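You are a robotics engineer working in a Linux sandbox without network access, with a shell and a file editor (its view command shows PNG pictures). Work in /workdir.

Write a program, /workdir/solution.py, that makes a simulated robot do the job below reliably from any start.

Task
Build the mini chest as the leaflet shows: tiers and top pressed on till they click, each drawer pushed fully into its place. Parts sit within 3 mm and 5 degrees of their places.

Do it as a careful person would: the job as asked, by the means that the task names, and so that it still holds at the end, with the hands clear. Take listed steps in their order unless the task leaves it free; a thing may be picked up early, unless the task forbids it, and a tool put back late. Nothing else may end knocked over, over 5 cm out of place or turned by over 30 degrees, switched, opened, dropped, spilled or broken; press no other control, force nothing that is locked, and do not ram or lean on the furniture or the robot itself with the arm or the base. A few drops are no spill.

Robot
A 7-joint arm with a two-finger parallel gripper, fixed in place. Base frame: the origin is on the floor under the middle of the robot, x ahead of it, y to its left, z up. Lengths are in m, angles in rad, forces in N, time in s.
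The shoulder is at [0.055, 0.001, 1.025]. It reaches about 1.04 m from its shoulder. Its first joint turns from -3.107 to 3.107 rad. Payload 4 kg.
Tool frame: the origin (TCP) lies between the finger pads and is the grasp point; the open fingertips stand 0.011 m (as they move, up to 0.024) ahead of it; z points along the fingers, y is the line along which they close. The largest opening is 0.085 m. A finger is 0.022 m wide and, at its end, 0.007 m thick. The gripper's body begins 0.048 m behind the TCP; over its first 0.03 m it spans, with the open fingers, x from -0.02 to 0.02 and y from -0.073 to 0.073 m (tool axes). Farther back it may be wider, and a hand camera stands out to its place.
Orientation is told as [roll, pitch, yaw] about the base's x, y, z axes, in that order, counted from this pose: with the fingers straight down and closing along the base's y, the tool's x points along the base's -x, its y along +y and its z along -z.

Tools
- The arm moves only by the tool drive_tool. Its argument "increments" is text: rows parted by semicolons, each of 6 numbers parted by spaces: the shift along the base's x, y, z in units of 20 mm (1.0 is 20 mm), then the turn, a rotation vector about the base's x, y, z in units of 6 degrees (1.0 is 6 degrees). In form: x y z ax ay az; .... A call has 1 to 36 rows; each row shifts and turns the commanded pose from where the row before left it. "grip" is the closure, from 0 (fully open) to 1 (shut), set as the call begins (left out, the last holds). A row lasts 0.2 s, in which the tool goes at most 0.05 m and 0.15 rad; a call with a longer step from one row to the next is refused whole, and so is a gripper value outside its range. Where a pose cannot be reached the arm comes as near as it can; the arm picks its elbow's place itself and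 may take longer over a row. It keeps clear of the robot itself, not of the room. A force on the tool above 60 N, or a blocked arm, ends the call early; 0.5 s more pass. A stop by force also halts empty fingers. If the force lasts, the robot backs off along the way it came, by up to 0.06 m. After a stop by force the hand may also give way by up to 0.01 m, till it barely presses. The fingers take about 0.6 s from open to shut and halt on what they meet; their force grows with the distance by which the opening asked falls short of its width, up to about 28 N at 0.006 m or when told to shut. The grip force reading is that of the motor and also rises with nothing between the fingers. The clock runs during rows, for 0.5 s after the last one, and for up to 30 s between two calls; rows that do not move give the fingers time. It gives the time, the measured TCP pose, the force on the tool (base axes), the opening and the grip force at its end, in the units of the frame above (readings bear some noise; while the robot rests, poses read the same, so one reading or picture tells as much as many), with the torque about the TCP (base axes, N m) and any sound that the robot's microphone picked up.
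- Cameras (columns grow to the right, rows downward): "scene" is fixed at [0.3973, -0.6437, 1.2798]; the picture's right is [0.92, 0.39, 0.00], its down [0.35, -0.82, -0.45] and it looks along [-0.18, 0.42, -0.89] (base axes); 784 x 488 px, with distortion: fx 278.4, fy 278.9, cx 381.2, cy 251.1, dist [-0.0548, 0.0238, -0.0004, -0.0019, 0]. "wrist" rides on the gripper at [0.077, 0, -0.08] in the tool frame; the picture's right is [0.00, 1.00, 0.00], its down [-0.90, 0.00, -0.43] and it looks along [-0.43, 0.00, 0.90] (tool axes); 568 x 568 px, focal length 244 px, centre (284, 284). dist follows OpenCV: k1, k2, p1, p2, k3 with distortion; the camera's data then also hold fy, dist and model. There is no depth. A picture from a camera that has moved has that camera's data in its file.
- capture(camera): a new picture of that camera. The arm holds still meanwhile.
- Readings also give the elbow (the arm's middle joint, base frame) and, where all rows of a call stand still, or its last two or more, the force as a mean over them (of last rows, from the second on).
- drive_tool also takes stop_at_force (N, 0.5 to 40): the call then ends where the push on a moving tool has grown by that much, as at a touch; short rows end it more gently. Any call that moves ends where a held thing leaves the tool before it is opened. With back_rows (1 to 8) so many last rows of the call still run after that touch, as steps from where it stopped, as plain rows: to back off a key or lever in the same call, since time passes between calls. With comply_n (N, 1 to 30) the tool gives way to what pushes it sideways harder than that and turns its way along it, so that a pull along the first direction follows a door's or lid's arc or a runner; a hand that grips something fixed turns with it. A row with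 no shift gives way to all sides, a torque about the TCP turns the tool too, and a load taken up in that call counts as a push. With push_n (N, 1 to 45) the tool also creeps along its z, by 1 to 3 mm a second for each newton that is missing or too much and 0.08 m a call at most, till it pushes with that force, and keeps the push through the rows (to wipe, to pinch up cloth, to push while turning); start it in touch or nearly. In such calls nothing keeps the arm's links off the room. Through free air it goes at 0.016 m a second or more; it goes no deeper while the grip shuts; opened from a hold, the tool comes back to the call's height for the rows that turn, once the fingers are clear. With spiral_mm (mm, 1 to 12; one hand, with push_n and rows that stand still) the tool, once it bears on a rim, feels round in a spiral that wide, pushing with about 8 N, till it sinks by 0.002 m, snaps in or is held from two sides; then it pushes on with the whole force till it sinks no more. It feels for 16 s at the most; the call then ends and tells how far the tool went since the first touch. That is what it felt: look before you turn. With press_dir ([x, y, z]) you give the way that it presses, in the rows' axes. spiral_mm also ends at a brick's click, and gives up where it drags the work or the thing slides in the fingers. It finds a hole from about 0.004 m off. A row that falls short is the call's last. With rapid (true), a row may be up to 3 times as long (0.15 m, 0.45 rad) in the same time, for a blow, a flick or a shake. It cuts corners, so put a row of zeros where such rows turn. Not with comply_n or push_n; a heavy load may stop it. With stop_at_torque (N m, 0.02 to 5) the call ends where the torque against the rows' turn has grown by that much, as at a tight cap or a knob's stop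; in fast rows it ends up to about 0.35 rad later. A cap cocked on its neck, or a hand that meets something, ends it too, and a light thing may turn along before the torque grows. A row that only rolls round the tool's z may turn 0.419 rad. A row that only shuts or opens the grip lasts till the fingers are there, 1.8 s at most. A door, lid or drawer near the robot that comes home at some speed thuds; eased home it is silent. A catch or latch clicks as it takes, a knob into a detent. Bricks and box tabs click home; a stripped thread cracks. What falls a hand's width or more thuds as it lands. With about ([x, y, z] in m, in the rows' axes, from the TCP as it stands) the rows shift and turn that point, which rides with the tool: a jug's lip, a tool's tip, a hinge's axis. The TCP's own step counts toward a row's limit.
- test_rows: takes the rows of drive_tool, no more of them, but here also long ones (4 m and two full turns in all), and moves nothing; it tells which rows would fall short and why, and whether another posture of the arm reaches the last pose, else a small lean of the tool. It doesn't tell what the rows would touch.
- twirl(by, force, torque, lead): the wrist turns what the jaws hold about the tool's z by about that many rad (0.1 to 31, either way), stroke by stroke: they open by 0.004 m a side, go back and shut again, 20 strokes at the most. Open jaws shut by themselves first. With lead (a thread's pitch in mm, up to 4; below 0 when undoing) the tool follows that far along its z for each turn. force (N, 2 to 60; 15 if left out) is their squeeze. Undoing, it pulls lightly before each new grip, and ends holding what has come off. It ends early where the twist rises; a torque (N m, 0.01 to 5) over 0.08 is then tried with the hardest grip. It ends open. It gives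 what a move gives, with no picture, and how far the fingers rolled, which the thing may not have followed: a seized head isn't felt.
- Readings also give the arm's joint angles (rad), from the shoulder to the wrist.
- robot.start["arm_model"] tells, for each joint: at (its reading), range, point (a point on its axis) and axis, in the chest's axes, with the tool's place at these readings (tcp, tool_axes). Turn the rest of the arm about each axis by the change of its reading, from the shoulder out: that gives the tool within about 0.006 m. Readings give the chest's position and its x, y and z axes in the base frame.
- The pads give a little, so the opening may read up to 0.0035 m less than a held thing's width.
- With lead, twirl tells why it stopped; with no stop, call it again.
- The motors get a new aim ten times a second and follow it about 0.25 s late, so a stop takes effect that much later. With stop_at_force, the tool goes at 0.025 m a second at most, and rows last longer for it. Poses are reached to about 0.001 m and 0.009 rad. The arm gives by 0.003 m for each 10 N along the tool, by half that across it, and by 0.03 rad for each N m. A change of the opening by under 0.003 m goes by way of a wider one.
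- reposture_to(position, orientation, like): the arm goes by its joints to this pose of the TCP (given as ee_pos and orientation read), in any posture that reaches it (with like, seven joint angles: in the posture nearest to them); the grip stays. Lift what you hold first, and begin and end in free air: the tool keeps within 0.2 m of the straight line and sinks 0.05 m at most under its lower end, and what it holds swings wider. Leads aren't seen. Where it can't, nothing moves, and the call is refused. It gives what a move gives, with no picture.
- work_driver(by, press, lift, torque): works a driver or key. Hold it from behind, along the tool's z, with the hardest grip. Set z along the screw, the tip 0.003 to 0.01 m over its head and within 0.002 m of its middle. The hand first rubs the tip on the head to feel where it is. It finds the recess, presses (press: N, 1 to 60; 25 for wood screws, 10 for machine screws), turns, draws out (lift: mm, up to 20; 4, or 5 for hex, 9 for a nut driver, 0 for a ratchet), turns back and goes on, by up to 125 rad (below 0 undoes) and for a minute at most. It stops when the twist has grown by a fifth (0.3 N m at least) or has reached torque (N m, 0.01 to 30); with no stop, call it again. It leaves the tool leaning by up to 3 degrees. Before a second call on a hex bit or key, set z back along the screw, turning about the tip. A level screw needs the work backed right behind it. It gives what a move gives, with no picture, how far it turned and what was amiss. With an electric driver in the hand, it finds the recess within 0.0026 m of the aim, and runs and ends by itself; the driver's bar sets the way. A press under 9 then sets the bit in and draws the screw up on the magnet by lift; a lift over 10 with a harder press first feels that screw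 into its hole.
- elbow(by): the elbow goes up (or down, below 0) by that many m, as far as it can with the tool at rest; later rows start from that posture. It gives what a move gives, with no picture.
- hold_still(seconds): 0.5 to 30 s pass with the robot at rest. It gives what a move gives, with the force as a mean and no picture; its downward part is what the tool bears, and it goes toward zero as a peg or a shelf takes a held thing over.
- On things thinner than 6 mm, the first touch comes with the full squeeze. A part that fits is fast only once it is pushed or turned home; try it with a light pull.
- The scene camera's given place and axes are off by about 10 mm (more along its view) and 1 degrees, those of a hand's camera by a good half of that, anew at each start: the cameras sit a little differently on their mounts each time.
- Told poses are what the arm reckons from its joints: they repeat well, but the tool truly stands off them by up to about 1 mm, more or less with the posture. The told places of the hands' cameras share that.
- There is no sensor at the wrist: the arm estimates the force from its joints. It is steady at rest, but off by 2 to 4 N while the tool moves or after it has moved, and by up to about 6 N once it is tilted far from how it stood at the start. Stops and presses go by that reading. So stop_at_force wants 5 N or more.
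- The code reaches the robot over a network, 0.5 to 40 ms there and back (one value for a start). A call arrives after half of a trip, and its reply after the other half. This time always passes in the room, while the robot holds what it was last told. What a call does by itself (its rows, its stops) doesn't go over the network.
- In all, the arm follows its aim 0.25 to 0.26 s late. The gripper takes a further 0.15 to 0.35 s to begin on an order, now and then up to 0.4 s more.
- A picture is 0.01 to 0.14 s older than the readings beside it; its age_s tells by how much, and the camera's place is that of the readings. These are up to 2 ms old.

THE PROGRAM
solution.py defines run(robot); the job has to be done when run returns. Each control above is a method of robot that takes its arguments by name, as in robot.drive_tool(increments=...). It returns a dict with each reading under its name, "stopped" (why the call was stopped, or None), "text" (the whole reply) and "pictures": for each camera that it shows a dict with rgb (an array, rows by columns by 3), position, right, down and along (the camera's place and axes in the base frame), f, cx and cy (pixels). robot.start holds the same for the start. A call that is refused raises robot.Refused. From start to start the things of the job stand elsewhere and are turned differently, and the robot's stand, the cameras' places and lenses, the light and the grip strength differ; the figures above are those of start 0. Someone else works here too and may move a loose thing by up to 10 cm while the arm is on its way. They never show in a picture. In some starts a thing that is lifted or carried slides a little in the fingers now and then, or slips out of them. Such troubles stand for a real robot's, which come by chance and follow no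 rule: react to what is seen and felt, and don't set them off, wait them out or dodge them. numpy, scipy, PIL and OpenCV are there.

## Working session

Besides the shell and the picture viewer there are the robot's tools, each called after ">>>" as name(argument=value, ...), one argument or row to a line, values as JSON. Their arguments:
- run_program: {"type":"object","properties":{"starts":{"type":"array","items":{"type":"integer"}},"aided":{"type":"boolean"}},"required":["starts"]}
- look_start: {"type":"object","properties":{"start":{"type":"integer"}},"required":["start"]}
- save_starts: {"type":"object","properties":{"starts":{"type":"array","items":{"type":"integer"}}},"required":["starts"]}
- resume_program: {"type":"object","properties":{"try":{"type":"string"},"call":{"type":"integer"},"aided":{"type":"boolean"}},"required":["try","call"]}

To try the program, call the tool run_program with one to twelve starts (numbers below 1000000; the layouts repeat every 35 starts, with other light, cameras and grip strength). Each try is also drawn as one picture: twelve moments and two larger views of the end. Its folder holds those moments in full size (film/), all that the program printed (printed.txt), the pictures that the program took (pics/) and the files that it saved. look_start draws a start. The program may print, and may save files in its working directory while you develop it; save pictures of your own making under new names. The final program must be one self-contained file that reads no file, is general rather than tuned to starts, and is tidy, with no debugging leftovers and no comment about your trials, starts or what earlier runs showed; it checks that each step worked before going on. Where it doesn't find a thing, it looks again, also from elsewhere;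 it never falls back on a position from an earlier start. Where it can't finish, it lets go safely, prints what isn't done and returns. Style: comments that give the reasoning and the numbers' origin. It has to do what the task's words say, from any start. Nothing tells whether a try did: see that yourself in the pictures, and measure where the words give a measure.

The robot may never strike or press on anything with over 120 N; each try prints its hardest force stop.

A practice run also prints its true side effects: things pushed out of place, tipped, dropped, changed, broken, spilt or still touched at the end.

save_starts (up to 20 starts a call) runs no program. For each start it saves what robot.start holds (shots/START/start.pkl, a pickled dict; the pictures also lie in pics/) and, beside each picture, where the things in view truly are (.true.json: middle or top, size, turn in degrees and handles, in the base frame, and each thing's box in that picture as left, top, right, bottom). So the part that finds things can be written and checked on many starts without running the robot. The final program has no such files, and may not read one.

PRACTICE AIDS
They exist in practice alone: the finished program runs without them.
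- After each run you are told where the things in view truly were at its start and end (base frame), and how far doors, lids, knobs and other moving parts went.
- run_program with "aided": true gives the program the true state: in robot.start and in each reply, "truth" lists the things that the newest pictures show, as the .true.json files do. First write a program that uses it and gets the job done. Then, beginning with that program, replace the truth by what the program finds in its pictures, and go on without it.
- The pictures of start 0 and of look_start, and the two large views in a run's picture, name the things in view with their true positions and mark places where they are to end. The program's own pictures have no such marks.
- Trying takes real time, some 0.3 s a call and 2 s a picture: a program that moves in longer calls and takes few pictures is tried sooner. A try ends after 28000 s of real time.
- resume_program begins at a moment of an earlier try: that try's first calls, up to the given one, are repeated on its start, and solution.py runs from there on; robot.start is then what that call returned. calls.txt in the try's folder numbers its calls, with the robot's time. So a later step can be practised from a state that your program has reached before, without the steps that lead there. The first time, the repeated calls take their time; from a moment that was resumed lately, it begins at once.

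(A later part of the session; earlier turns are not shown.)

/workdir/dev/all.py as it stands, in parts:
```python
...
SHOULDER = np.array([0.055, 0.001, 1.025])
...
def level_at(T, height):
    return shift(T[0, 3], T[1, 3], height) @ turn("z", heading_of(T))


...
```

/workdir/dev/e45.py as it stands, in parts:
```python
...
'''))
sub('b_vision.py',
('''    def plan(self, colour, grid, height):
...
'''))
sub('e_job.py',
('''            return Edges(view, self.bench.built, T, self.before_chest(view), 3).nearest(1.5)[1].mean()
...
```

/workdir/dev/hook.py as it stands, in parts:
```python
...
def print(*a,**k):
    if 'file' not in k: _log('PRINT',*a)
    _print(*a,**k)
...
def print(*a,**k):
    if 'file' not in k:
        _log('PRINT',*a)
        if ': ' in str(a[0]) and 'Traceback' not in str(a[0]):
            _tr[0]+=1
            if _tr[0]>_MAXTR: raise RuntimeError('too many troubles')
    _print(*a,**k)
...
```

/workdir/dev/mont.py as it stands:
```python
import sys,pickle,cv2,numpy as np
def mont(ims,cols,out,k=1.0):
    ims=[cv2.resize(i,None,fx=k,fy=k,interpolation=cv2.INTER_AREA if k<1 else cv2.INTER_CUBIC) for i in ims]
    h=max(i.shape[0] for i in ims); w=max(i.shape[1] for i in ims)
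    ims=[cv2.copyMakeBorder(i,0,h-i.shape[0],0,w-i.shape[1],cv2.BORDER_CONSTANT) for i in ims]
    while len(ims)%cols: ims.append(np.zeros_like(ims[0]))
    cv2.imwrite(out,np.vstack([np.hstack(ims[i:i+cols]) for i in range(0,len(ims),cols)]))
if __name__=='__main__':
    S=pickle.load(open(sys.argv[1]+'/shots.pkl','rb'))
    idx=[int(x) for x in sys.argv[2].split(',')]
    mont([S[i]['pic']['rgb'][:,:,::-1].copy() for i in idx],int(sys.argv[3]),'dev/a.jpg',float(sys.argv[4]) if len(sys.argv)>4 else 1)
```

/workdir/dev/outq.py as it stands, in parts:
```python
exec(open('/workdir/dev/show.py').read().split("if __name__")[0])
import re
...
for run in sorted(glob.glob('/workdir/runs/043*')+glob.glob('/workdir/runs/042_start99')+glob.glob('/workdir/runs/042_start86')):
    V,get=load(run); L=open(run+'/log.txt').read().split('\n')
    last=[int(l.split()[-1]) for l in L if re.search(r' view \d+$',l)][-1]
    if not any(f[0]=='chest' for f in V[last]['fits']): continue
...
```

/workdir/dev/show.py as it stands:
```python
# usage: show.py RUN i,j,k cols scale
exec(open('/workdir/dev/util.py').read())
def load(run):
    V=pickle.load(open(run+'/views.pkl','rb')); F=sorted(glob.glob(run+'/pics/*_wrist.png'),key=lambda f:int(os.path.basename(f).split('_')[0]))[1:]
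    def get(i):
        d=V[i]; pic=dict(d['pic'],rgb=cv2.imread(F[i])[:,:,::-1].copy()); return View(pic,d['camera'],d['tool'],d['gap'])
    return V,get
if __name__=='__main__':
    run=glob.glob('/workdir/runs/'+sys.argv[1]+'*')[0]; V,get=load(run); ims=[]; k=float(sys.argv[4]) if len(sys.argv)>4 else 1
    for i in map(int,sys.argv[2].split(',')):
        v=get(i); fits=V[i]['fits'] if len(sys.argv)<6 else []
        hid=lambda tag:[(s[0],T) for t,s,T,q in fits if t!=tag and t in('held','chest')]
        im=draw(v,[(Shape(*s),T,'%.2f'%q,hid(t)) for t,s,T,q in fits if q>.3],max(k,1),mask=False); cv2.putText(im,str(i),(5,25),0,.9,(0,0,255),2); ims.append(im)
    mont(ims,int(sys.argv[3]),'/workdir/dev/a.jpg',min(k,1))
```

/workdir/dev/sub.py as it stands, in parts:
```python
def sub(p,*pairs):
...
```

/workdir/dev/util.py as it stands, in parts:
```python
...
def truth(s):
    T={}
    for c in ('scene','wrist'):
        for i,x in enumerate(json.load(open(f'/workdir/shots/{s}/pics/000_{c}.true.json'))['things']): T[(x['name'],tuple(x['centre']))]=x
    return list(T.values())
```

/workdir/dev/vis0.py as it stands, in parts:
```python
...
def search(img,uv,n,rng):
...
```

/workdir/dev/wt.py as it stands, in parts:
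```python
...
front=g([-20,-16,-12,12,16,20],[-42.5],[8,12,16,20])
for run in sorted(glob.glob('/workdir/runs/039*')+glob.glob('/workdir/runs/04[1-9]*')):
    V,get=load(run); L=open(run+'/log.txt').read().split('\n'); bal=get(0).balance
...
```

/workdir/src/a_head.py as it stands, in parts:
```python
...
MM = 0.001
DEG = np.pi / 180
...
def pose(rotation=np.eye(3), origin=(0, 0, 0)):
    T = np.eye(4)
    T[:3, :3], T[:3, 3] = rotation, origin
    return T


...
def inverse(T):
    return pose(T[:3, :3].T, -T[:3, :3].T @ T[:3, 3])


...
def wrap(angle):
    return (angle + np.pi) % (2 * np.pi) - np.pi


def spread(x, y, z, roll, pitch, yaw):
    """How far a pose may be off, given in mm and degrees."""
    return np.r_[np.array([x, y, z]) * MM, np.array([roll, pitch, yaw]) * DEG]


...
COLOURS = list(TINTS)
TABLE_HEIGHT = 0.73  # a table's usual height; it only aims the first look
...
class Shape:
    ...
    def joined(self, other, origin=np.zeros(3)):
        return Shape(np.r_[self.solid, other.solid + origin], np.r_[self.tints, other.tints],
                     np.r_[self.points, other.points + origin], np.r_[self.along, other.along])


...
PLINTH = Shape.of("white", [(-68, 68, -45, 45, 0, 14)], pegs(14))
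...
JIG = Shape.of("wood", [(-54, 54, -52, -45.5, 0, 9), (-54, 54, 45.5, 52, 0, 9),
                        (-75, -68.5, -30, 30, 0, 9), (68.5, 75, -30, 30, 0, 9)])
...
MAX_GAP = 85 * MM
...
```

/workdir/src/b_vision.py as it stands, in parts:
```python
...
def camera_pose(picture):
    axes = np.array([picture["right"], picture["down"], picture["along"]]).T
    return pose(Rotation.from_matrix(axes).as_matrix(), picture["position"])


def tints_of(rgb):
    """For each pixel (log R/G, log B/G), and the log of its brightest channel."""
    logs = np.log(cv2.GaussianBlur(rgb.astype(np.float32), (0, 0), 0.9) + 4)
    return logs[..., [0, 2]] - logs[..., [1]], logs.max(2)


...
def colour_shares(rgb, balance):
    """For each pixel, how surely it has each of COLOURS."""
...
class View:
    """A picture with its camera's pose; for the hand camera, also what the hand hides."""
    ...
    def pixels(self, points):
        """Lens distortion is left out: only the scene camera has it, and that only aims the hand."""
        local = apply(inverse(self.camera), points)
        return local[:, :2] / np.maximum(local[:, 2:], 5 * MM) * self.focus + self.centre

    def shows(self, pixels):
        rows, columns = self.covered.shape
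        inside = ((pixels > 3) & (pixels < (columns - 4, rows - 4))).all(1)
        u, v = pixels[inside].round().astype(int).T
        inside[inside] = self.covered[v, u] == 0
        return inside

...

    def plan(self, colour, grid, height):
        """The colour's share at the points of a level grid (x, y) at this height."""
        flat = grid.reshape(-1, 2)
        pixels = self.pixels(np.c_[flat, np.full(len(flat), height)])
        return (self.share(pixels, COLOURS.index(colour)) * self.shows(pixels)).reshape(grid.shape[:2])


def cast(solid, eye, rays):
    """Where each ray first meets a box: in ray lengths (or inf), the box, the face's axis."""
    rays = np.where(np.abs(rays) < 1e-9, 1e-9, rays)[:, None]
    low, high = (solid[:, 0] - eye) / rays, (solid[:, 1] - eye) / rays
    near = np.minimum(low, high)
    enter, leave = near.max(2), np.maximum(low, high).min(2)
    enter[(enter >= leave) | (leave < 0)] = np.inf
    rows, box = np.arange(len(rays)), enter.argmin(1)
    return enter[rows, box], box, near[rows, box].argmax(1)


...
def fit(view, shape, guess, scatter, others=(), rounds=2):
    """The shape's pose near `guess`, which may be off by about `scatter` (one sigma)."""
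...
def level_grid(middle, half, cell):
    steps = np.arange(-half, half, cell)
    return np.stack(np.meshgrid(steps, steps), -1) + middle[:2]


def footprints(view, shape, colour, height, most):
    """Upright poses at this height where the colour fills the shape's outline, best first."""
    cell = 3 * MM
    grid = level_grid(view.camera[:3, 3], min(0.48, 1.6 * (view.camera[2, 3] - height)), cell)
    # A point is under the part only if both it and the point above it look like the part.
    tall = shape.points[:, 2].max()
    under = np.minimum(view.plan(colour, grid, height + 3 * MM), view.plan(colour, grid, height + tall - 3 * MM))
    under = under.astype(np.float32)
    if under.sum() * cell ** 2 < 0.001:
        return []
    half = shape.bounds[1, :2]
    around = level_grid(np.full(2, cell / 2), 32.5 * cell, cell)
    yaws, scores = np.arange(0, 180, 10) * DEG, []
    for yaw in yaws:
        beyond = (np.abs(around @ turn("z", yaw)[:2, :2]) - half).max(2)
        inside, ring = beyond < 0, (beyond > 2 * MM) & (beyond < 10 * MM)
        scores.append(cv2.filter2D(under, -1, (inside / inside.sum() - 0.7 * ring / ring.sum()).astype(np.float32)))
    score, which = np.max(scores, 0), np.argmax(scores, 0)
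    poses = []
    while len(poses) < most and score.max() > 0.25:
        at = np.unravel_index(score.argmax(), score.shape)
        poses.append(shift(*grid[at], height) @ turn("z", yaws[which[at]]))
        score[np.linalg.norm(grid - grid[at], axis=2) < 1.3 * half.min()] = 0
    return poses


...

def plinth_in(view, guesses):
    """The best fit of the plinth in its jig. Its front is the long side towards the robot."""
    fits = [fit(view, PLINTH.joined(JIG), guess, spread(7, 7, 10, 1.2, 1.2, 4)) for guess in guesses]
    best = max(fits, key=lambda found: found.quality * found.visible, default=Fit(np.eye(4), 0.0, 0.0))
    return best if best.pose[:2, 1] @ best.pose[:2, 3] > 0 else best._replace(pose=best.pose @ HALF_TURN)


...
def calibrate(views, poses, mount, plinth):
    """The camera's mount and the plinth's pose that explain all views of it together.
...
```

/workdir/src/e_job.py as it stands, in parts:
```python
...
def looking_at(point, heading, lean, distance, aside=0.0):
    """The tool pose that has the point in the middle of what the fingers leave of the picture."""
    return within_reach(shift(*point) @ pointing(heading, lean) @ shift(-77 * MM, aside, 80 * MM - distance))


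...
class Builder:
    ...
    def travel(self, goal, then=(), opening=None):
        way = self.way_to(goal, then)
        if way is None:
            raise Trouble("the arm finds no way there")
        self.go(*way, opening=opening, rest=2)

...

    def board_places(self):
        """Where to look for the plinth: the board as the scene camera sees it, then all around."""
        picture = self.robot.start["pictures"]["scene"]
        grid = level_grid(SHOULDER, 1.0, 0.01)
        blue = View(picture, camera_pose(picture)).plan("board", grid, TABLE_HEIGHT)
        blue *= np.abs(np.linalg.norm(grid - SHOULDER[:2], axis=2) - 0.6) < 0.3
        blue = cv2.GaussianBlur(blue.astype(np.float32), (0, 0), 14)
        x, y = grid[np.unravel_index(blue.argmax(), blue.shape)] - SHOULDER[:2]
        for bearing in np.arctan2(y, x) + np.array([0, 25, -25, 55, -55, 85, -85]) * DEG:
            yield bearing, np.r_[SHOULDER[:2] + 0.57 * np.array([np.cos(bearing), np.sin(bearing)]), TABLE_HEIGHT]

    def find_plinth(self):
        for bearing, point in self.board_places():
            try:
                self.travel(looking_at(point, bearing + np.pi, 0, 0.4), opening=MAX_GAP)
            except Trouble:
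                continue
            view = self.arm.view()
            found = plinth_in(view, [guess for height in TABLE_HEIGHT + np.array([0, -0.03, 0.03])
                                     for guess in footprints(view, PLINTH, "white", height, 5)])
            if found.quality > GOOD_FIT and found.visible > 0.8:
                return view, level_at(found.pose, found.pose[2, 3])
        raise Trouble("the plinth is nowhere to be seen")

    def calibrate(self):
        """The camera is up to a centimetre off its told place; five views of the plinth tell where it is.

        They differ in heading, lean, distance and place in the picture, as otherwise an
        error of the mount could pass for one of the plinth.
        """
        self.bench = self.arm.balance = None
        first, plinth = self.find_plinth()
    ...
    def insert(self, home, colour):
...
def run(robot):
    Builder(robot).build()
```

```bash
cd /workdir; export OMP_NUM_THREADS=1; cat > dev/plm.py <<'E'
exec(open('/workdir/dev/show.py').read().split("if __name__")[0])
import re
from multiprocessing import Pool
def one(run):
    try:
        V,get=load(run); L=open(run+'/log.txt').read()
        n=len(re.findall(r' view \d+',L[:L.index(' CAL ')]))
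        vs=[get(i) for i in range(n-5,n)]
        for v in vs[1:]: v.shares=colour_shares(v.picture['rgb'],vs[0].balance)
        v=vs[0]
        G=[g for h in TABLE_HEIGHT+np.array([0,-.03,.03]) for g in footprints(v,PLINTH,'white',h,5)]
        F=[fit(v,PLINTH.joined(JIG),g,spread(7,7,10,1.2,1.2,4)) for g in G]
        f=plinth_in(v,G); pl=level_at(f.pose,f.pose[2,3])
        false=max([x.quality for x in F if np.linalg.norm((x.pose-f.pose)[:2,3])>.03 and x.visible>.8],default=0)
        fits=[plinth_in(v,[pl,*footprints(v,PLINTH,'white',pl[2,3],3)]) for v in vs]
        m,p,miss=calibrate(vs,[x.pose for x in fits],inverse(vs[0].tool)@vs[0].camera,pl)
        return run[14:],n,round(f.quality,2),round(f.visible,2),round(false,2),round(min(x.quality for x in fits),2),round(miss,2)
    except Exception as e: return run[14:],0,9,9,0,9,0,repr(e)
R=sorted(glob.glob('/workdir/runs/039*')+glob.glob('/workdir/runs/04[1-9]*')+glob.glob('/workdir/runs/030*'))
with Pool(2) as P: O=P.map(one,R)
for k,name,s in ((1,'views',-1),(2,'first q',1),(3,'vis',1),(4,'false q',-1),(5,'min q',1),(6,'miss',-1)):
    print(name,'median',np.median([o[k] for o in O]),[(o[0][4:],float(o[k])) for o in sorted(O,key=lambda o:s*o[k])[:6]])
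print([o for o in O if len(o)>7])
E
time python dev/plm.py
```

```text
views median 5.0 [('start118', 10.0), ('start109', 8.0), ('start1', 5.0), ('start10', 5.0), ('start28', 5.0), ('start3', 5.0)]
first q median 0.65 [('start109', 0.48), ('start106', 0.53), ('start119', 0.53), ('start94', 0.55), ('start100', 0.55), ('start113', 0.55)]
vis median 1.0 [('start1', 1.0), ('start10', 1.0), ('start28', 1.0), ('start3', 1.0), ('start31', 1.0), ('start34', 1.0)]
false q median 0.295 [('start92', 0.43), ('start106', 0.43), ('start1', 0.41), ('start94', 0.41), ('start113', 0.41), ('start6', 0.38)]
min q median 0.53 [('start82', 0.45), ('start107', 0.45), ('start90', 0.47), ('start72', 0.48), ('start106', 0.48), ('start109', 0.48)]
miss median 0.2 [('start28', 0.25), ('start117', 0.25), ('start1', 0.24), ('start6', 0.24), ('start82', 0.24), ('start109', 0.24)]
[]
real	2m1.724s
user	3m53.335s
sys	0m1.155s
```

```bash
cd /workdir; export OMP_NUM_THREADS=1; for r in 042_start109 043_start118; do sed -n '1,/ CAL /p' runs/$r/log.txt | grep -v ' meas ' | cut -c1-170; done; python dev/show.py 042_start109 0,1,2,3 4 0.8 raw; cp dev/a.jpg dev/b.jpg; python dev/show.py 043_start118 0,1,2,3,4,5 6 0.55 raw; python - <<'E'
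import cv2,numpy as np
a=cv2.imread('/workdir/dev/a.jpg');b=cv2.imread('/workdir/dev/b.jpg'); a=cv2.resize(a,(b.shape[1],int(a.shape[0]*b.shape[1]/a.shape[1]))); cv2.imwrite('/workdir/dev/a.jpg',np.r_[b,a])
E
```

```text
   0.0 STEP finding the plinth cpu 8 wall 16
   0.0   test True 4.9s
  10.5   move 11 {'opening': 0.085, 'rest': 2} at [-289.6 -351.5 1050.1] err [-0.2  0.3  0.1] F [-0.4  1.   0.2] gap 0.0852 q [-0.   0.   1.4  0. ]   4.6s
  10.5 view 0
  10.5   test True 1.7s
  14.5   move 8 {'opening': 0.085, 'rest': 2} at [-107.9 -463.7 1050. ] err [0.1 0.6 0. ] F [0.9 1.1 0.1] gap 0.0852 q [-0.2  0.1  1.4 -0. ]   2.9s
  14.5 view 1
  14.5   test True 1.4s
  19.9   move 14 {'opening': 0.085, 'rest': 2} at [-406.3 -173.3 1050.2] err [-0.1 -0.1  0.2] F [ 1.7 -0.2 -0.3] gap 0.0852 q [ 0.2 -0.1  1.4  0.1]   3.2s
  19.9 view 2
  19.9   test True 1.3s
  26.6   move 21 {'opening': 0.085, 'rest': 2} at [ 146.1 -483.8 1050. ] err [-0.4 -0.4  0. ] F [1.6 0.9 1.2] gap 0.0852 q [-0.3  0.2  1.4 -0.1]   4.6s
  26.6 view 3
  26.6   test True 1.5s
  32.9   move 12 {'opening': None, 'rest': 2} at [ -39.8 -128.4  110. ] err [-0.3 -0.1 -0. ] F [-1.5  0.5  0.9] gap 0.0852 q [-0.2  0.2  0.9 -1.3]   4.6s
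  32.9 view 4
  32.9   test True 0.3s
  37.1   move 16 {'opening': None, 'rest': 2} at [ -20.6 -126.2   95.3] err [0.6 1.  0.9] F [-2.6 -0.1  0.5] gap 0.0852 q [ 0.   0.8  0.1 -1. ]   4.1s
  37.1 view 5
  37.1   test True 0.3s
  41.5   move 17 {'opening': None, 'rest': 2} at [   2.2 -133.7  109.7] err [-0.   0.5 -0.3] F [-2.3  0.1  0.5] gap 0.0852 q [-0.9  0.8  1.   0.5]   4.4s
  41.5 view 6
  41.5   test True 0.3s
  46.2   move 18 {'opening': None, 'rest': 2} at [ 13.   14.1 141.5] err [-0.4  0.5  0.2] F [-1.8  0.3 -0.5] gap 0.0852 q [-1.   1.3  1.2  1.5]   3.8s
  46.2 view 7
  46.2 CAL (455.8 -477.8 728.5 | 0.0 0.0 -134.9) (-2.3 3.0 4.6 | 0.2 0.2 -0.9) leaflet (-0.0 128.0 -9.0 | -29.0 0.0 -2.0)
   0.0 STEP finding the plinth cpu 7 wall 14
   0.0   test True 4.9s
  14.5   move 32 {'opening': 0.085, 'rest': 2} at [-361.9 -262.6 1050.3] err [-0.3 -0.   0.3] F [ 1.5 -1.1  0.3] gap 0.0852 q [ 0.7 -0.3  1.5  0.3]   7.8s
  14.5 view 0
  14.5   test True 1.1s
  18.5   move 8 {'opening': 0.085, 'rest': 2} at [-210.9 -413.8 1050.4] err [0.3 0.2 0.4] F [0.5 0.3 0.6] gap 0.0852 q [ 0.6 -0.3  1.5  0.2]   2.3s
  18.5 view 1
  18.5   test True 1.1s
  23.6   move 14 {'opening': 0.085, 'rest': 2} at [-434.2  -61.4 1051. ] err [-0.2  0.4  1. ] F [-0.8  1.6  0.4] gap 0.0852 q [ 0.9 -0.4  1.5  0.3]   3.6s
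  23.6 view 2
  23.6   test True 1.1s
  30.3   move 21 {'opening': 0.085, 'rest': 2} at [  31.5 -491.8 1048.7] err [-0.4 -0.3 -1.3] F [ 0.7  0.1 -0.2] gap 0.0852 q [ 0.4 -0.2  1.4  0.2]   5.0s
  30.3 view 3
  30.3   test True 1.5s
  45.4   move 62 {'opening': 0.085, 'rest': 2} at [-400.   190.7 1048.2] err [-0.1 -0.4 -1.8] F [1.  1.2 0.4] gap 0.0852 q [-1.4  0.8  1.7 -0.6]   12.9s
  45.4 view 4
  45.4   test True 1.1s
  59.1   move 55 {'opening': 0.085, 'rest': 2} at [ 281.7 -437.8 1047.6] err [ 0.4 -0.8 -2.4] F [0.  1.4 1.3] gap 0.0852 q [-1.2  0.6  1.6 -0.5]   11.8s
  59.1 view 5
  61.3   move 1 {'rest': 0} at [ 193.5 -145.3  350.1] err [-0.6 -0.4  0.1] F [-0.7  0.3 -0.7] gap 0.0852 q [-1.1  0.6  1.7 -0.4]   2.0s
  63.0   move 1 {} at [  14.  -187.2  350.2] err [-0.1  0.3  0.2] F [-1.9 -1.2 -0.1] gap 0.0852 q [-1.8  0.5  0.8 -0.5]   2.5s
  68.2 REPOSTURE True [-0.775, -0.066, -0.042, 1.941, -0.014, 0.749, 0.028] None 1
  68.2   test True 1.0s
  72.5   move 17 {'opening': None, 'rest': 2} at [ -19.6 -132.6  109.6] err [-1.   0.3 -0.4] F [-1.7 -0.7  1. ] gap 0.0852 q [-0.   0.   0.8 -1.3]   3.5s
  72.5 view 6
  72.5   test True 0.2s
  76.7   move 16 {'opening': None, 'rest': 2} at [  -1.1 -128.6   93.9] err [-0.4  0.3 -0.5] F [-1.6  0.3  1.5] gap 0.0852 q [ 0.1  0.7  0.  -0.8]   3.7s
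  76.7 view 7
  76.7   test True 0.2s
  81.1   move 17 {'opening': None, 'rest': 2} at [  22.5 -131.8  109. ] err [-1.1  0.4 -1. ] F [-1.4 -2.6  1.3] gap 0.0852 q [-0.9  0.7  1.   0.5]   3.7s
  81.1 view 8
  81.1   test True 0.2s
  85.7   move 18 {'opening': None, 'rest': 2} at [ 10.2  15.3 141. ] err [-0.8 -0.2 -0.3] F [-1.6 -0.2  0.6] gap 0.0852 q [-0.9  1.3  1.1  1.5]   3.9s
  85.7 view 9
  85.7 CAL (526.9 -407.1 730.0 | 0.0 0.0 -135.1) (0.2 -2.7 -1.3 | 0.2 -0.2 0.1) leaflet (36.0 124.0 -9.0 | -29.0 0.0 0.0)
```

View /workdir/dev/a.jpg

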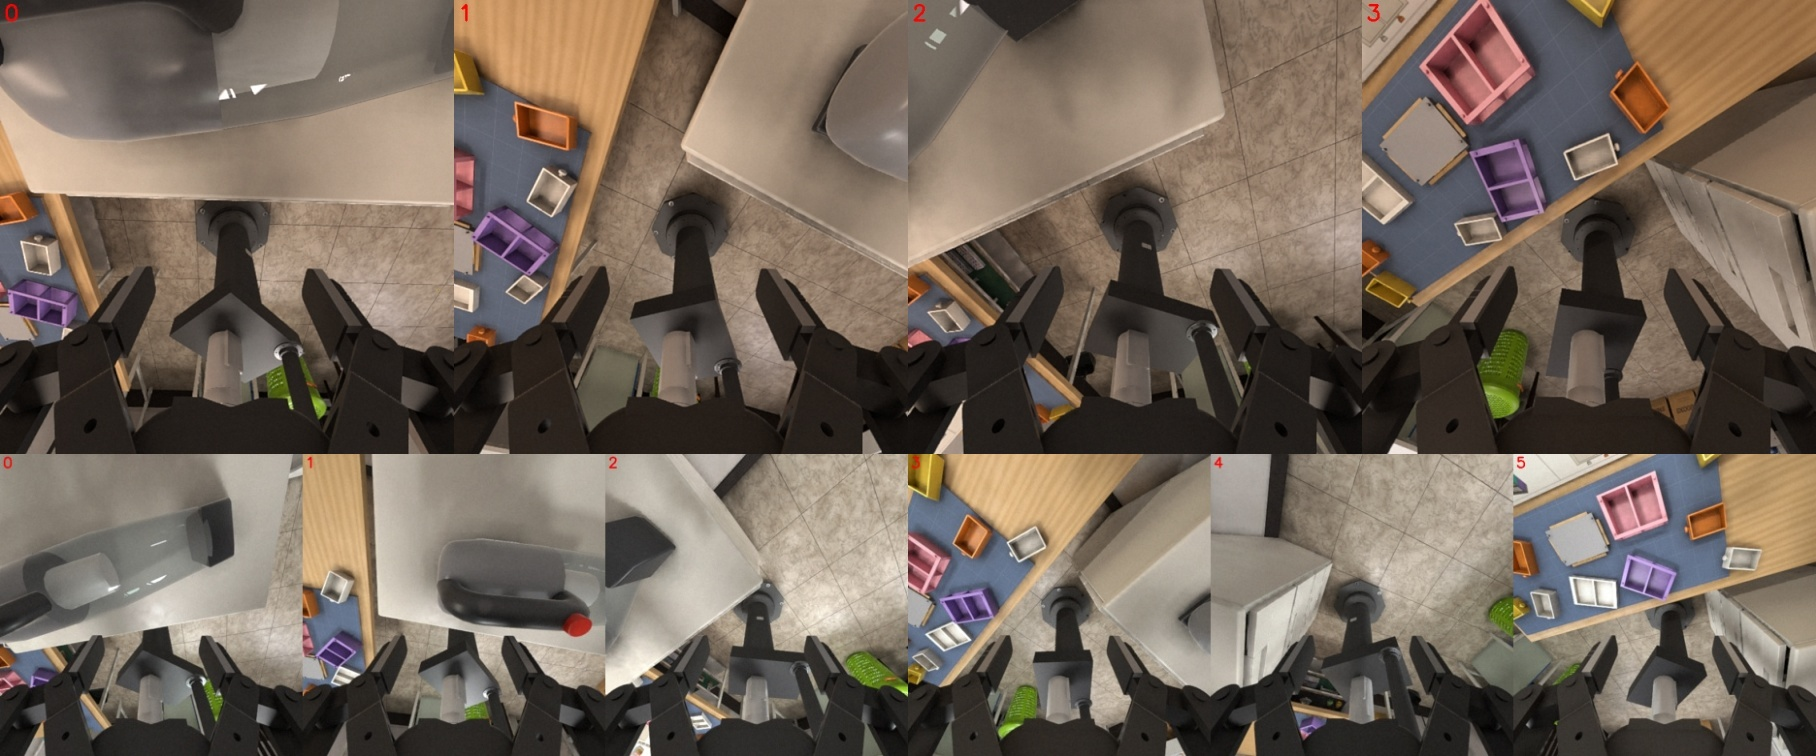

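```bash
cd /workdir; ls shots | sort -n | paste -sd' '; ls runs/042_start109/pics | head -3; python - <<'E'
import cv2,numpy as np
a=[cv2.imread(f'/workdir/runs/{r}/pics/000_scene.png') for r in ('042_start109','043_start118')]
cv2.imwrite('/workdir/dev/a.jpg',np.hstack(a))
E
```

```text
0 1 2 3 4 5 6 7 8 9 10 11 12 13 14 15 16 17 18 19 20 21 22 23 24 25 26 27 28 29 30 31 32 33 34
000_scene.json
000_scene.png
000_wrist.json
```

View /workdir/dev/a.jpg

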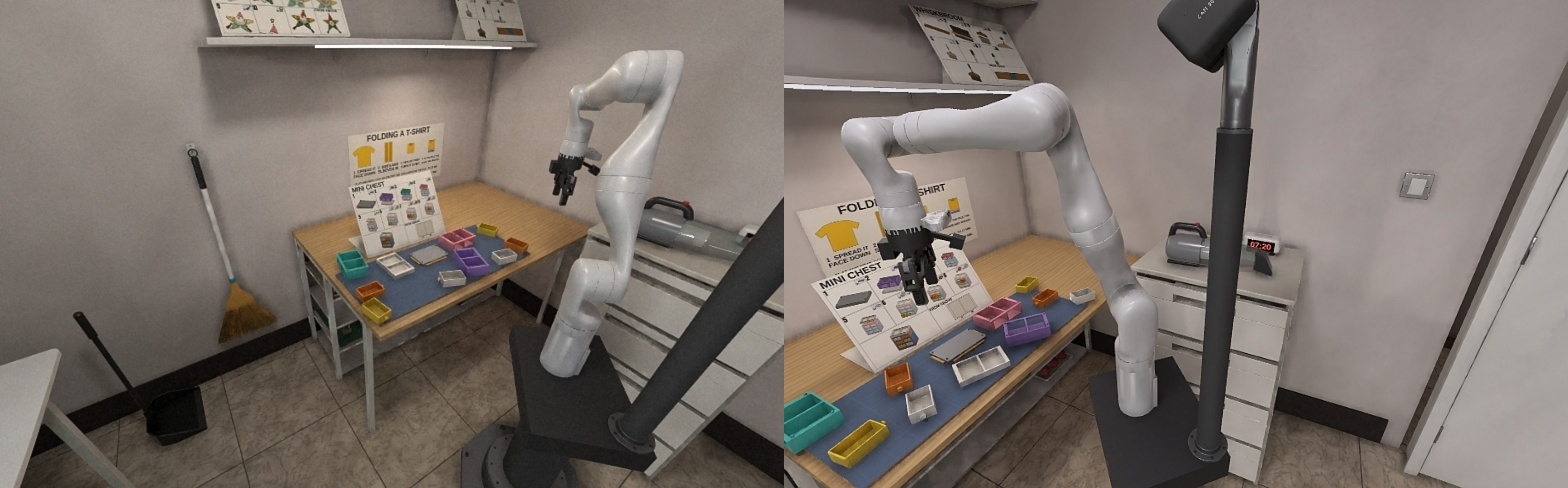

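>>> save_starts(
  starts=[109,118,200,201,202,203,204,205,206,207,208,209,210,211,212,213,214,215,216,217],
)

```text
shots/109: start.pkl, pics/000_scene.true.json, pics/000_wrist.true.json
shots/118: start.pkl, pics/000_scene.true.json, pics/000_wrist.true.json
shots/200: start.pkl, pics/000_scene.true.json, pics/000_wrist.true.json
shots/201: start.pkl, pics/000_scene.true.json, pics/000_wrist.true.json
shots/202: start.pkl, pics/000_scene.true.json, pics/000_wrist.true.json
shots/203: start.pkl, pics/000_scene.true.json, pics/000_wrist.true.json
shots/204: start.pkl, pics/000_scene.true.json, pics/000_wrist.true.json
shots/205: start.pkl, pics/000_scene.true.json, pics/000_wrist.true.json
shots/206: start.pkl, pics/000_scene.true.json, pics/000_wrist.true.json
shots/207: start.pkl, pics/000_scene.true.json, pics/000_wrist.true.json
shots/208: start.pkl, pics/000_scene.true.json, pics/000_wrist.true.json
shots/209: start.pkl, pics/000_scene.true.json, pics/000_wrist.true.json
shots/210: start.pkl, pics/000_scene.true.json, pics/000_wrist.true.json
shots/211: start.pkl, pics/000_scene.true.json, pics/000_wrist.true.json
shots/212: start.pkl, pics/000_scene.true.json, pics/000_wrist.true.json
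shots/213: start.pkl, pics/000_scene.true.json, pics/000_wrist.true.json
shots/214: start.pkl, pics/000_scene.true.json, pics/000_wrist.true.json
shots/215: start.pkl, pics/000_scene.true.json, pics/000_wrist.true.json
shots/216: start.pkl, pics/000_scene.true.json, pics/000_wrist.true.json
shots/217: start.pkl, pics/000_scene.true.json, pics/000_wrist.true.json
```

```bash
cd /workdir; export OMP_NUM_THREADS=1; cat runs/042_start109/pics/000_scene.json | tr -d ' \n' | cut -c1-600; echo; cat > dev/sc.py <<'E'
exec(open('/workdir/dev/util.py').read())
import re
def data():
    D={}
    for f in glob.glob('/workdir/runs/*/pics/000_scene.png')+glob.glob('/workdir/shots/*/pics/000_scene.png'):
        s=int(re.search(r'(\d+)/pics',f)[1])
        if 'runs' in f and int(f.split('/')[3][:3]) in (31,32,33,34,35,36,37,38,40): continue
        D[s]=f
    ref=pickle.load(open('/workdir/shots/109/start.pkl','rb'))
    P={}
    for l in range(35):
        t=[x for x in truth(l) if x['name']=='drawer plinth']
        if t: P[l]=np.array(t[0]['centre'])
    for f in glob.glob('/workdir/runs/*/log.txt'):
        m=re.search(r' CAL \((\S+) (\S+) (\S+)',open(f).read())
        if m: P.setdefault(int(re.search(r'start(\d+)',f)[1])%35,np.array([float(x) for x in m.groups()])*MM)
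    for s,f in sorted(D.items()):
        j=json.load(open(f[:-3]+'json')); j=j.get('camera',j) if isinstance(j.get('camera'),dict) else j
        if s%35 in P: yield s,dict(j,rgb=cv2.imread(f)[:,:,::-1].copy()),P[s%35]
def bearing(p): return np.arctan2(p[1]-SHOULDER[1],p[0]-SHOULDER[0])
if __name__=='__main__':
    grid=level_grid(SHOULDER,1.0,0.01); ring=np.abs(np.linalg.norm(grid-SHOULDER[:2],axis=2)-.6)<.3
    R=[]
    for s,pic,pl in data():
        v=View(pic,camera_pose(pic)); v0=View(pic,camera_pose(pic),balance=np.zeros(2))
        B=lambda v,c,h=0:cv2.GaussianBlur((v.plan(c,grid,TABLE_HEIGHT+h)*ring).astype(np.float32),(0,0),14)
        e=lambda m:round(wrap(bearing(grid[np.unravel_index(m.argmax(),m.shape)])-bearing(pl))/DEG)
        parts=sum(B(v0,c,.02) for c in ('purple','teal','pink'))
        R.append((s,e(B(v,'board')),e(B(v0,'board')),e(parts),e(B(v0,'board')*parts),*np.round(v.balance*100),round(B(v0,'board').max()*100)))
    R=np.array(R,int); print(len(R))
    for k in range(1,5): print(k,np.percentile(abs(R[:,k]),[50,90,100]),R[abs(R[:,k])>25][:,[0,k]].tolist())
    print(R[abs(R[:,5:7]).max(1)>12]); print(np.sort(R[:,7])[:10])
E
python dev/sc.py
```

```text
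{"position":[0.4027,0.6376,1.4578],"right":[-0.9768,-0.214,0.0],"down":[-0.1157,0.5283,-0.8412],"along":[0.18,-0.8217,-0.5408],"f":320.6,"cx":381.2,"cy":251.1,"fy":321.1,"dist":[-0.0548,0.0238,-0.0004,-0.0019,0],"model":"radial","age_s":0.091}

97
1 [ 15.   20.4 107. ] [[24, -26], [91, 27], [109, -84], [118, -107], [217, 51]]
2 [16. 23. 32.] [[24, -26], [91, 32], [92, -26], [94, -26], [112, 32]]
3 [ 16.   21.4 136. ] [[8, 27], [102, 136]]
4 [14.  19.4 31. ] [[112, 31]]
[[   0    6    7  -16  -13   13   -5   32]
 [   7    7   21  -22  -17   16  -10    7]
 [   8  -16  -12   27    0   13  -11   13]
 [  10   -3    0  -22  -14   12  -14    7]
 [  20  -20   16  -17  -16   14   -7   21]
 [  25    8   16  -14   -4   17  -12    3]
 [  31  -19  -12   -8   -8   14   -8   17]
 [  33   10   14  -23  -18   13   -9   22]
 [  34   17   19  -17   -6   16  -15    1]
 [  70    9   14  -16  -12   17  -12    2]
 [  82    7    8  -16  -10   16  -12    2]
 [  83   18   20  -14   -6   15  -10    9]
 [  84    7    2  -16  -15   14   -8   13]
 [  85   -1    0  -21  -16   13  -13    9]
 [  86   17   23  -11    5   15  -12    3]
 [  89   17   20  -21   19   13   -9   22]
 [  90   19   25  -17    0   14   -8   14]
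 [  93  -14   -6  -21  -18   16  -10    6]
 [  96   17   17   -8    5   13  -10   10]
 [  98   17   23  -17   21   19  -15    0]
 [  99    6   15  -15   -4   14  -11   21]
 [ 105    8    3  -16  -17   19  -14    0]
 [ 106  -19  -20   -8  -18   14  -10   13]
 [ 109  -84   18  -13   -4   19  -24   29]
 [ 112   19   32  -19   31   16  -11    6]
 [ 114   -5   -9  -18  -16   16  -17    0]
 [ 118 -107   21  -12   -9   25  -24   32]
 [ 201   15   18  -11    2   13  -12    4]
 [ 203   16  -24  -17  -18   15  -15    1]
 [ 205   -7  -16  -17  -16   16  -11   10]
 [ 207  -13    6  -21  -15   17   -9   14]
 [ 209   14   19  -16   -2   16  -10    6]
 [ 210    8   16  -17   -8   16  -12    7]
 [ 211  -21  -22   -8  -19   13  -10   14]
 [ 214   14   17  -16   21   14  -15    1]
 [ 217   51   18  -24  -17   25  -24   27]]
[0 0 0 1 1 1 2 2 3 3]
```

```bash
cd /workdir; export OMP_NUM_THREADS=1; cat > dev/sc2.py <<'E'
exec(open('/workdir/dev/sc.py').read().split("if __name__")[0])
grid=level_grid(SHOULDER,1.0,0.01); ring=np.abs(np.linalg.norm(grid-SHOULDER[:2],axis=2)-.6)<.3
BG=np.arctan2(grid[...,1]-SHOULDER[1],grid[...,0]-SHOULDER[0])
R=[]
for s,pic,pl in data():
    v=View(pic,camera_pose(pic),balance=np.zeros(2)); t,br=tints_of(pic['rgb']); b=t[...,1]-t[...,0]; b=b-np.median(b)
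    flat=grid.reshape(-1,2); px=v.pixels(np.c_[flat,np.full(len(flat),TABLE_HEIGHT)]); ok=v.shows(px)
    u,w=np.clip(px.round().astype(int),0,(783,487)).T; row=[s]
    for th in (.3,.35,.4,.45,.5):
        m=cv2.GaussianBlur((((b>th)&(br>np.log(45)))[w,u]*ok).reshape(ring.shape).astype(np.float32)*ring,(0,0),14)
        off=np.abs(wrap(BG-bearing(pl)))>60*DEG
        row+=[round(wrap(BG.flat[m.argmax()]-bearing(pl))/DEG),round(m.max()*100),round(m[off].max()*100)]
    R.append(row)
R=np.array(R)
for k,th in enumerate((.3,.35,.4,.45,.5)):
    e,a,b=R[:,1+3*k:4+3*k].T; print(th,'err',np.percentile(abs(e),[50,90,100]),'min max',np.sort(a)[:4],'worst ratio',np.round(np.sort(b/np.maximum(a,.1))[-4:],2))
P=[]
for f in glob.glob('/workdir/shots/*/start.pkl'):
    d=pickle.load(open(f,'rb')); s=int(f.split('/')[-2]); P.append((s%35,s,round(bearing(d['ee_pos'])/DEG),round(np.hypot(*(np.array(d['ee_pos'])-SHOULDER)[:2]),2),d['ee_pos'][2]))
print(sorted(P,key=lambda p:p[2])[:6],sorted(P,key=lambda p:p[2])[-6:],min(p[4] for p in P),max(p[4] for p in P),max(p[3] for p in P))
E
python dev/sc2.py
```

```text
0.3 err [16. 23. 29.] min max [27 30 31 31] worst ratio [0.28 0.31 0.31 0.32]
0.35 err [17. 24. 30.] min max [15 20 22 24] worst ratio [0.28 0.29 0.3  0.32]
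0.4 err [18. 25. 33.] min max [14 14 14 15] worst ratio [0.26 0.27 0.3  0.33]
0.45 err [22. 29. 33.] min max [ 9 10 12 12] worst ratio [0.2  0.21 0.23 0.32]
0.5 err [26. 31. 33.] min max [ 8 10 10 10] worst ratio [0.18 0.18 0.19 0.2 ]
[(32, 207, -112, np.float64(0.47), 1.0518), (8, 8, -107, np.float64(0.43), 1.074), (15, 15, -107, np.float64(0.48), 1.0228), (27, 202, -106, np.float64(0.39), 1.0669), (16, 16, -105, np.float64(0.47), 1.0128), (0, 0, -104, np.float64(0.47), 1.03)] [(11, 11, -13, np.float64(0.49), 0.9693), (19, 19, -7, np.float64(0.41), 1.0349), (30, 30, -3, np.float64(0.41), 1.051), (6, 216, 7, np.float64(0.41), 1.0467), (6, 6, 10, np.float64(0.49), 0.9836), (24, 24, 20, np.float64(0.41), 1.0668)] 0.9693 1.0758 0.5
```

```bash
cd /workdir; export OMP_NUM_THREADS=1; cat > dev/e46.py <<'E'
import sys; sys.path.insert(0,'dev')
from sub import sub
sub('b_vision.py',
(('''    def plan(self, colour, grid, height):''','''def cast('''),
'''    def plan(self, image, grid, height):
        """What an image of the picture's size has at the points of a level grid (x, y) at this height."""
        flat = grid.reshape(-1, 2)
        pixels = self.pixels(np.c_[flat, np.full(len(flat), height)])
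        shown, values = self.shows(pixels), np.zeros(len(flat), np.float32)
        u, v = pixels[shown].round().astype(int).T
        values[shown] = image[v, u]
        return values.reshape(grid.shape[:2])


'''),
('''    under = np.minimum(view.plan(colour, grid, height + 3 * MM), view.plan(colour, grid, height + tall - 3 * MM))
    under = under.astype(np.float32)
''','''    share = view.shares[..., COLOURS.index(colour)]
    under = np.minimum(view.plan(share, grid, height + 3 * MM), view.plan(share, grid, height + tall - 3 * MM))
'''),
('''def plinth_in(view, guesses):
''','''def blue_in(view, grid):
    """How much blue lies around each point of a grid of 1 cm, at a table's height.

    Whatever the colour cast, the board's log B/R is 0.35 or more above that of the room.
    """
    tint, brightness = tints_of(view.picture["rgb"])
    blueness = tint[..., 1] - tint[..., 0]
    blue = (blueness > np.median(blueness) + 0.3) & (brightness > np.log(45))
    return cv2.GaussianBlur(view.plan(blue, grid, TABLE_HEIGHT), (0, 0), 20)


def plinth_in(view, guesses):
'''))
sub('e_job.py',
(('''    def board_places(self):''','''            found = plinth_in(view, [guess for height'''),
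'''    def find_plinth(self):
        """Looks where the pictures so far have most blue, then beside it, then all around.

        What stands around the robot is unknown, so the last looks are taken from high up.
        """
        picture = self.robot.start["pictures"]["scene"]
        grid = level_grid(SHOULDER, 0.9, 0.01)
        in_range = np.abs(np.linalg.norm(grid - SHOULDER[:2], axis=2) - 0.6) < 0.25
        blue = blue_in(View(picture, camera_pose(picture)), grid)
        for aside, distance in ((0, 0.4), (0, 0.37), (15, 0.37), (-15, 0.37), (70, 0.55), (-70, 0.55), (0, 0.4)):
            x, y = grid[np.unravel_index((blue * in_range).argmax(), blue.shape)] - SHOULDER[:2]
            bearing = np.arctan2(y, x) + (aside + self.chance.uniform(-3, 3)) * DEG
            point = np.r_[SHOULDER[:2] + 0.57 * np.array([np.cos(bearing), np.sin(bearing)]), TABLE_HEIGHT]
            try:
                self.travel(looking_at(point, bearing + np.pi, 0, distance), opening=MAX_GAP)
            except Trouble:
                continue
            view = self.arm.view()
            blue += blue_in(view, grid)
'''))
E
python dev/e46.py; dev/build.sh dev; awk 'length>120' src/*.py; grep -n '\.plan(' src/*.py; cat > dev/sc3.py <<'E'
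exec(open('/workdir/dev/sc.py').read().split("if __name__")[0])
grid=level_grid(SHOULDER,.9,0.01); ring=np.abs(np.linalg.norm(grid-SHOULDER[:2],axis=2)-.6)<.25
BG=np.arctan2(grid[...,1]-SHOULDER[1],grid[...,0]-SHOULDER[0]); R=[]
for s,pic,pl in data():
    m=blue_in(View(pic,camera_pose(pic),balance=np.zeros(2)),grid)*ring; off=np.abs(wrap(BG-bearing(pl)))>70*DEG
    R.append((s,wrap(BG.flat[m.argmax()]-bearing(pl))/DEG,m.max(),m[off].max()/m.max()))
R=np.array(R); print(np.percentile(abs(R[:,1]),[50,90,100]),R[:,2].min(),np.sort(R[:,3])[-5:])
exec(open('/workdir/dev/show.py').read().split("if __name__")[0])
B=[]
for run in sorted(glob.glob('/workdir/runs/039*')+glob.glob('/workdir/runs/04[1-9]*')):
    V,get=load(run); L=open(run+'/log.txt').read(); n=len(re.findall(r' view \d+',L[:L.index(' CAL ')]))
    b=np.array([get(i).balance for i in range(n-5,n)]); m=blue_in(get(n-5),grid)*ring
    pl=np.array([float(x) for x in re.search(r' CAL \((\S+) (\S+) (\S+)',L).groups()])*MM
    B.append((run[18:],np.round(b[0],2).tolist(),round(float(np.abs(b[0]-np.median(b,0)).max()),2),round(float(np.abs(b-np.median(b,0)).max()),2),round(wrap(BG.flat[m.argmax()]-bearing(pl))/DEG),round(float(m.max()),2)))
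print(sorted(B,key=lambda b:-b[2])[:5]); print(sorted(B,key=lambda b:-b[3])[:3]); print(sorted(B,key=lambda b:-abs(b[4]))[:3]); print(np.array([b[1] for b in B]).min(0),np.array([b[1] for b in B]).max(0))
E
python dev/sc3.py
```

```text
1914 solution.py
src/b_vision.py:259:    under = np.minimum(view.plan(share, grid, height + 3 * MM), view.plan(share, grid, height + tall - 3 * MM))
src/b_vision.py:368:    return cv2.GaussianBlur(view.plan(blue, grid, TABLE_HEIGHT), (0, 0), 20)
[ 7.295033   17.02490609 25.55564305] 0.19643616676330566 [0.26050061 0.26845044 0.28006157 0.29136899 0.36277023]
[('start72', [0.1, -0.1], 0.01, 0.02, -9, 0.29), ('start83', [0.16, -0.09], 0.01, 0.01, 5, 0.31), ('start86', [0.08, -0.07], 0.01, 0.01, 5, 0.28), ('start87', [0.1, -0.11], 0.01, 0.01, -1, 0.35), ('start89', [0.08, -0.06], 0.01, 0.01, 13, 0.32)]
[('start72', [0.1, -0.1], 0.01, 0.02, -9, 0.29), ('start116', [0.14, -0.17], 0.0, 0.02, 15, 0.3), ('start70', [0.15, -0.09], 0.0, 0.01, 3, 0.34)]
[('start106', [0.1, -0.08], 0.01, 0.01, -19, 0.35), ('start111', [0.03, -0.04], 0.0, 0.01, 16, 0.32), ('start116', [0.14, -0.17], 0.0, 0.02, 15, 0.3)]
[-0.01 -0.17] [0.18 0.03]
```

```bash
cd /workdir && wc -l src/*.py && cat dev/build.sh && ls runs | tail -20
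```

```text
  279 src/a_head.py
  434 src/b_vision.py
  176 src/c_arm.py
  267 src/d_bench.py
  676 src/e_job.py
 1832 total
#!/bin/bash
cd /workdir; if [ "$1" = final ]; then cat src/*.py > solution.py; else cat src/*.py dev/hook.py $2 > solution.py; fi; python3 -m py_compile solution.py && wc -l solution.py
042_start104
042_start106
042_start108
042_start109
042_start111
042_start86
042_start98
042_start99
043_start105
043_start107
043_start110
043_start112
043_start113
043_start114
043_start115
043_start116
043_start117
043_start118
043_start119
043_start99
```

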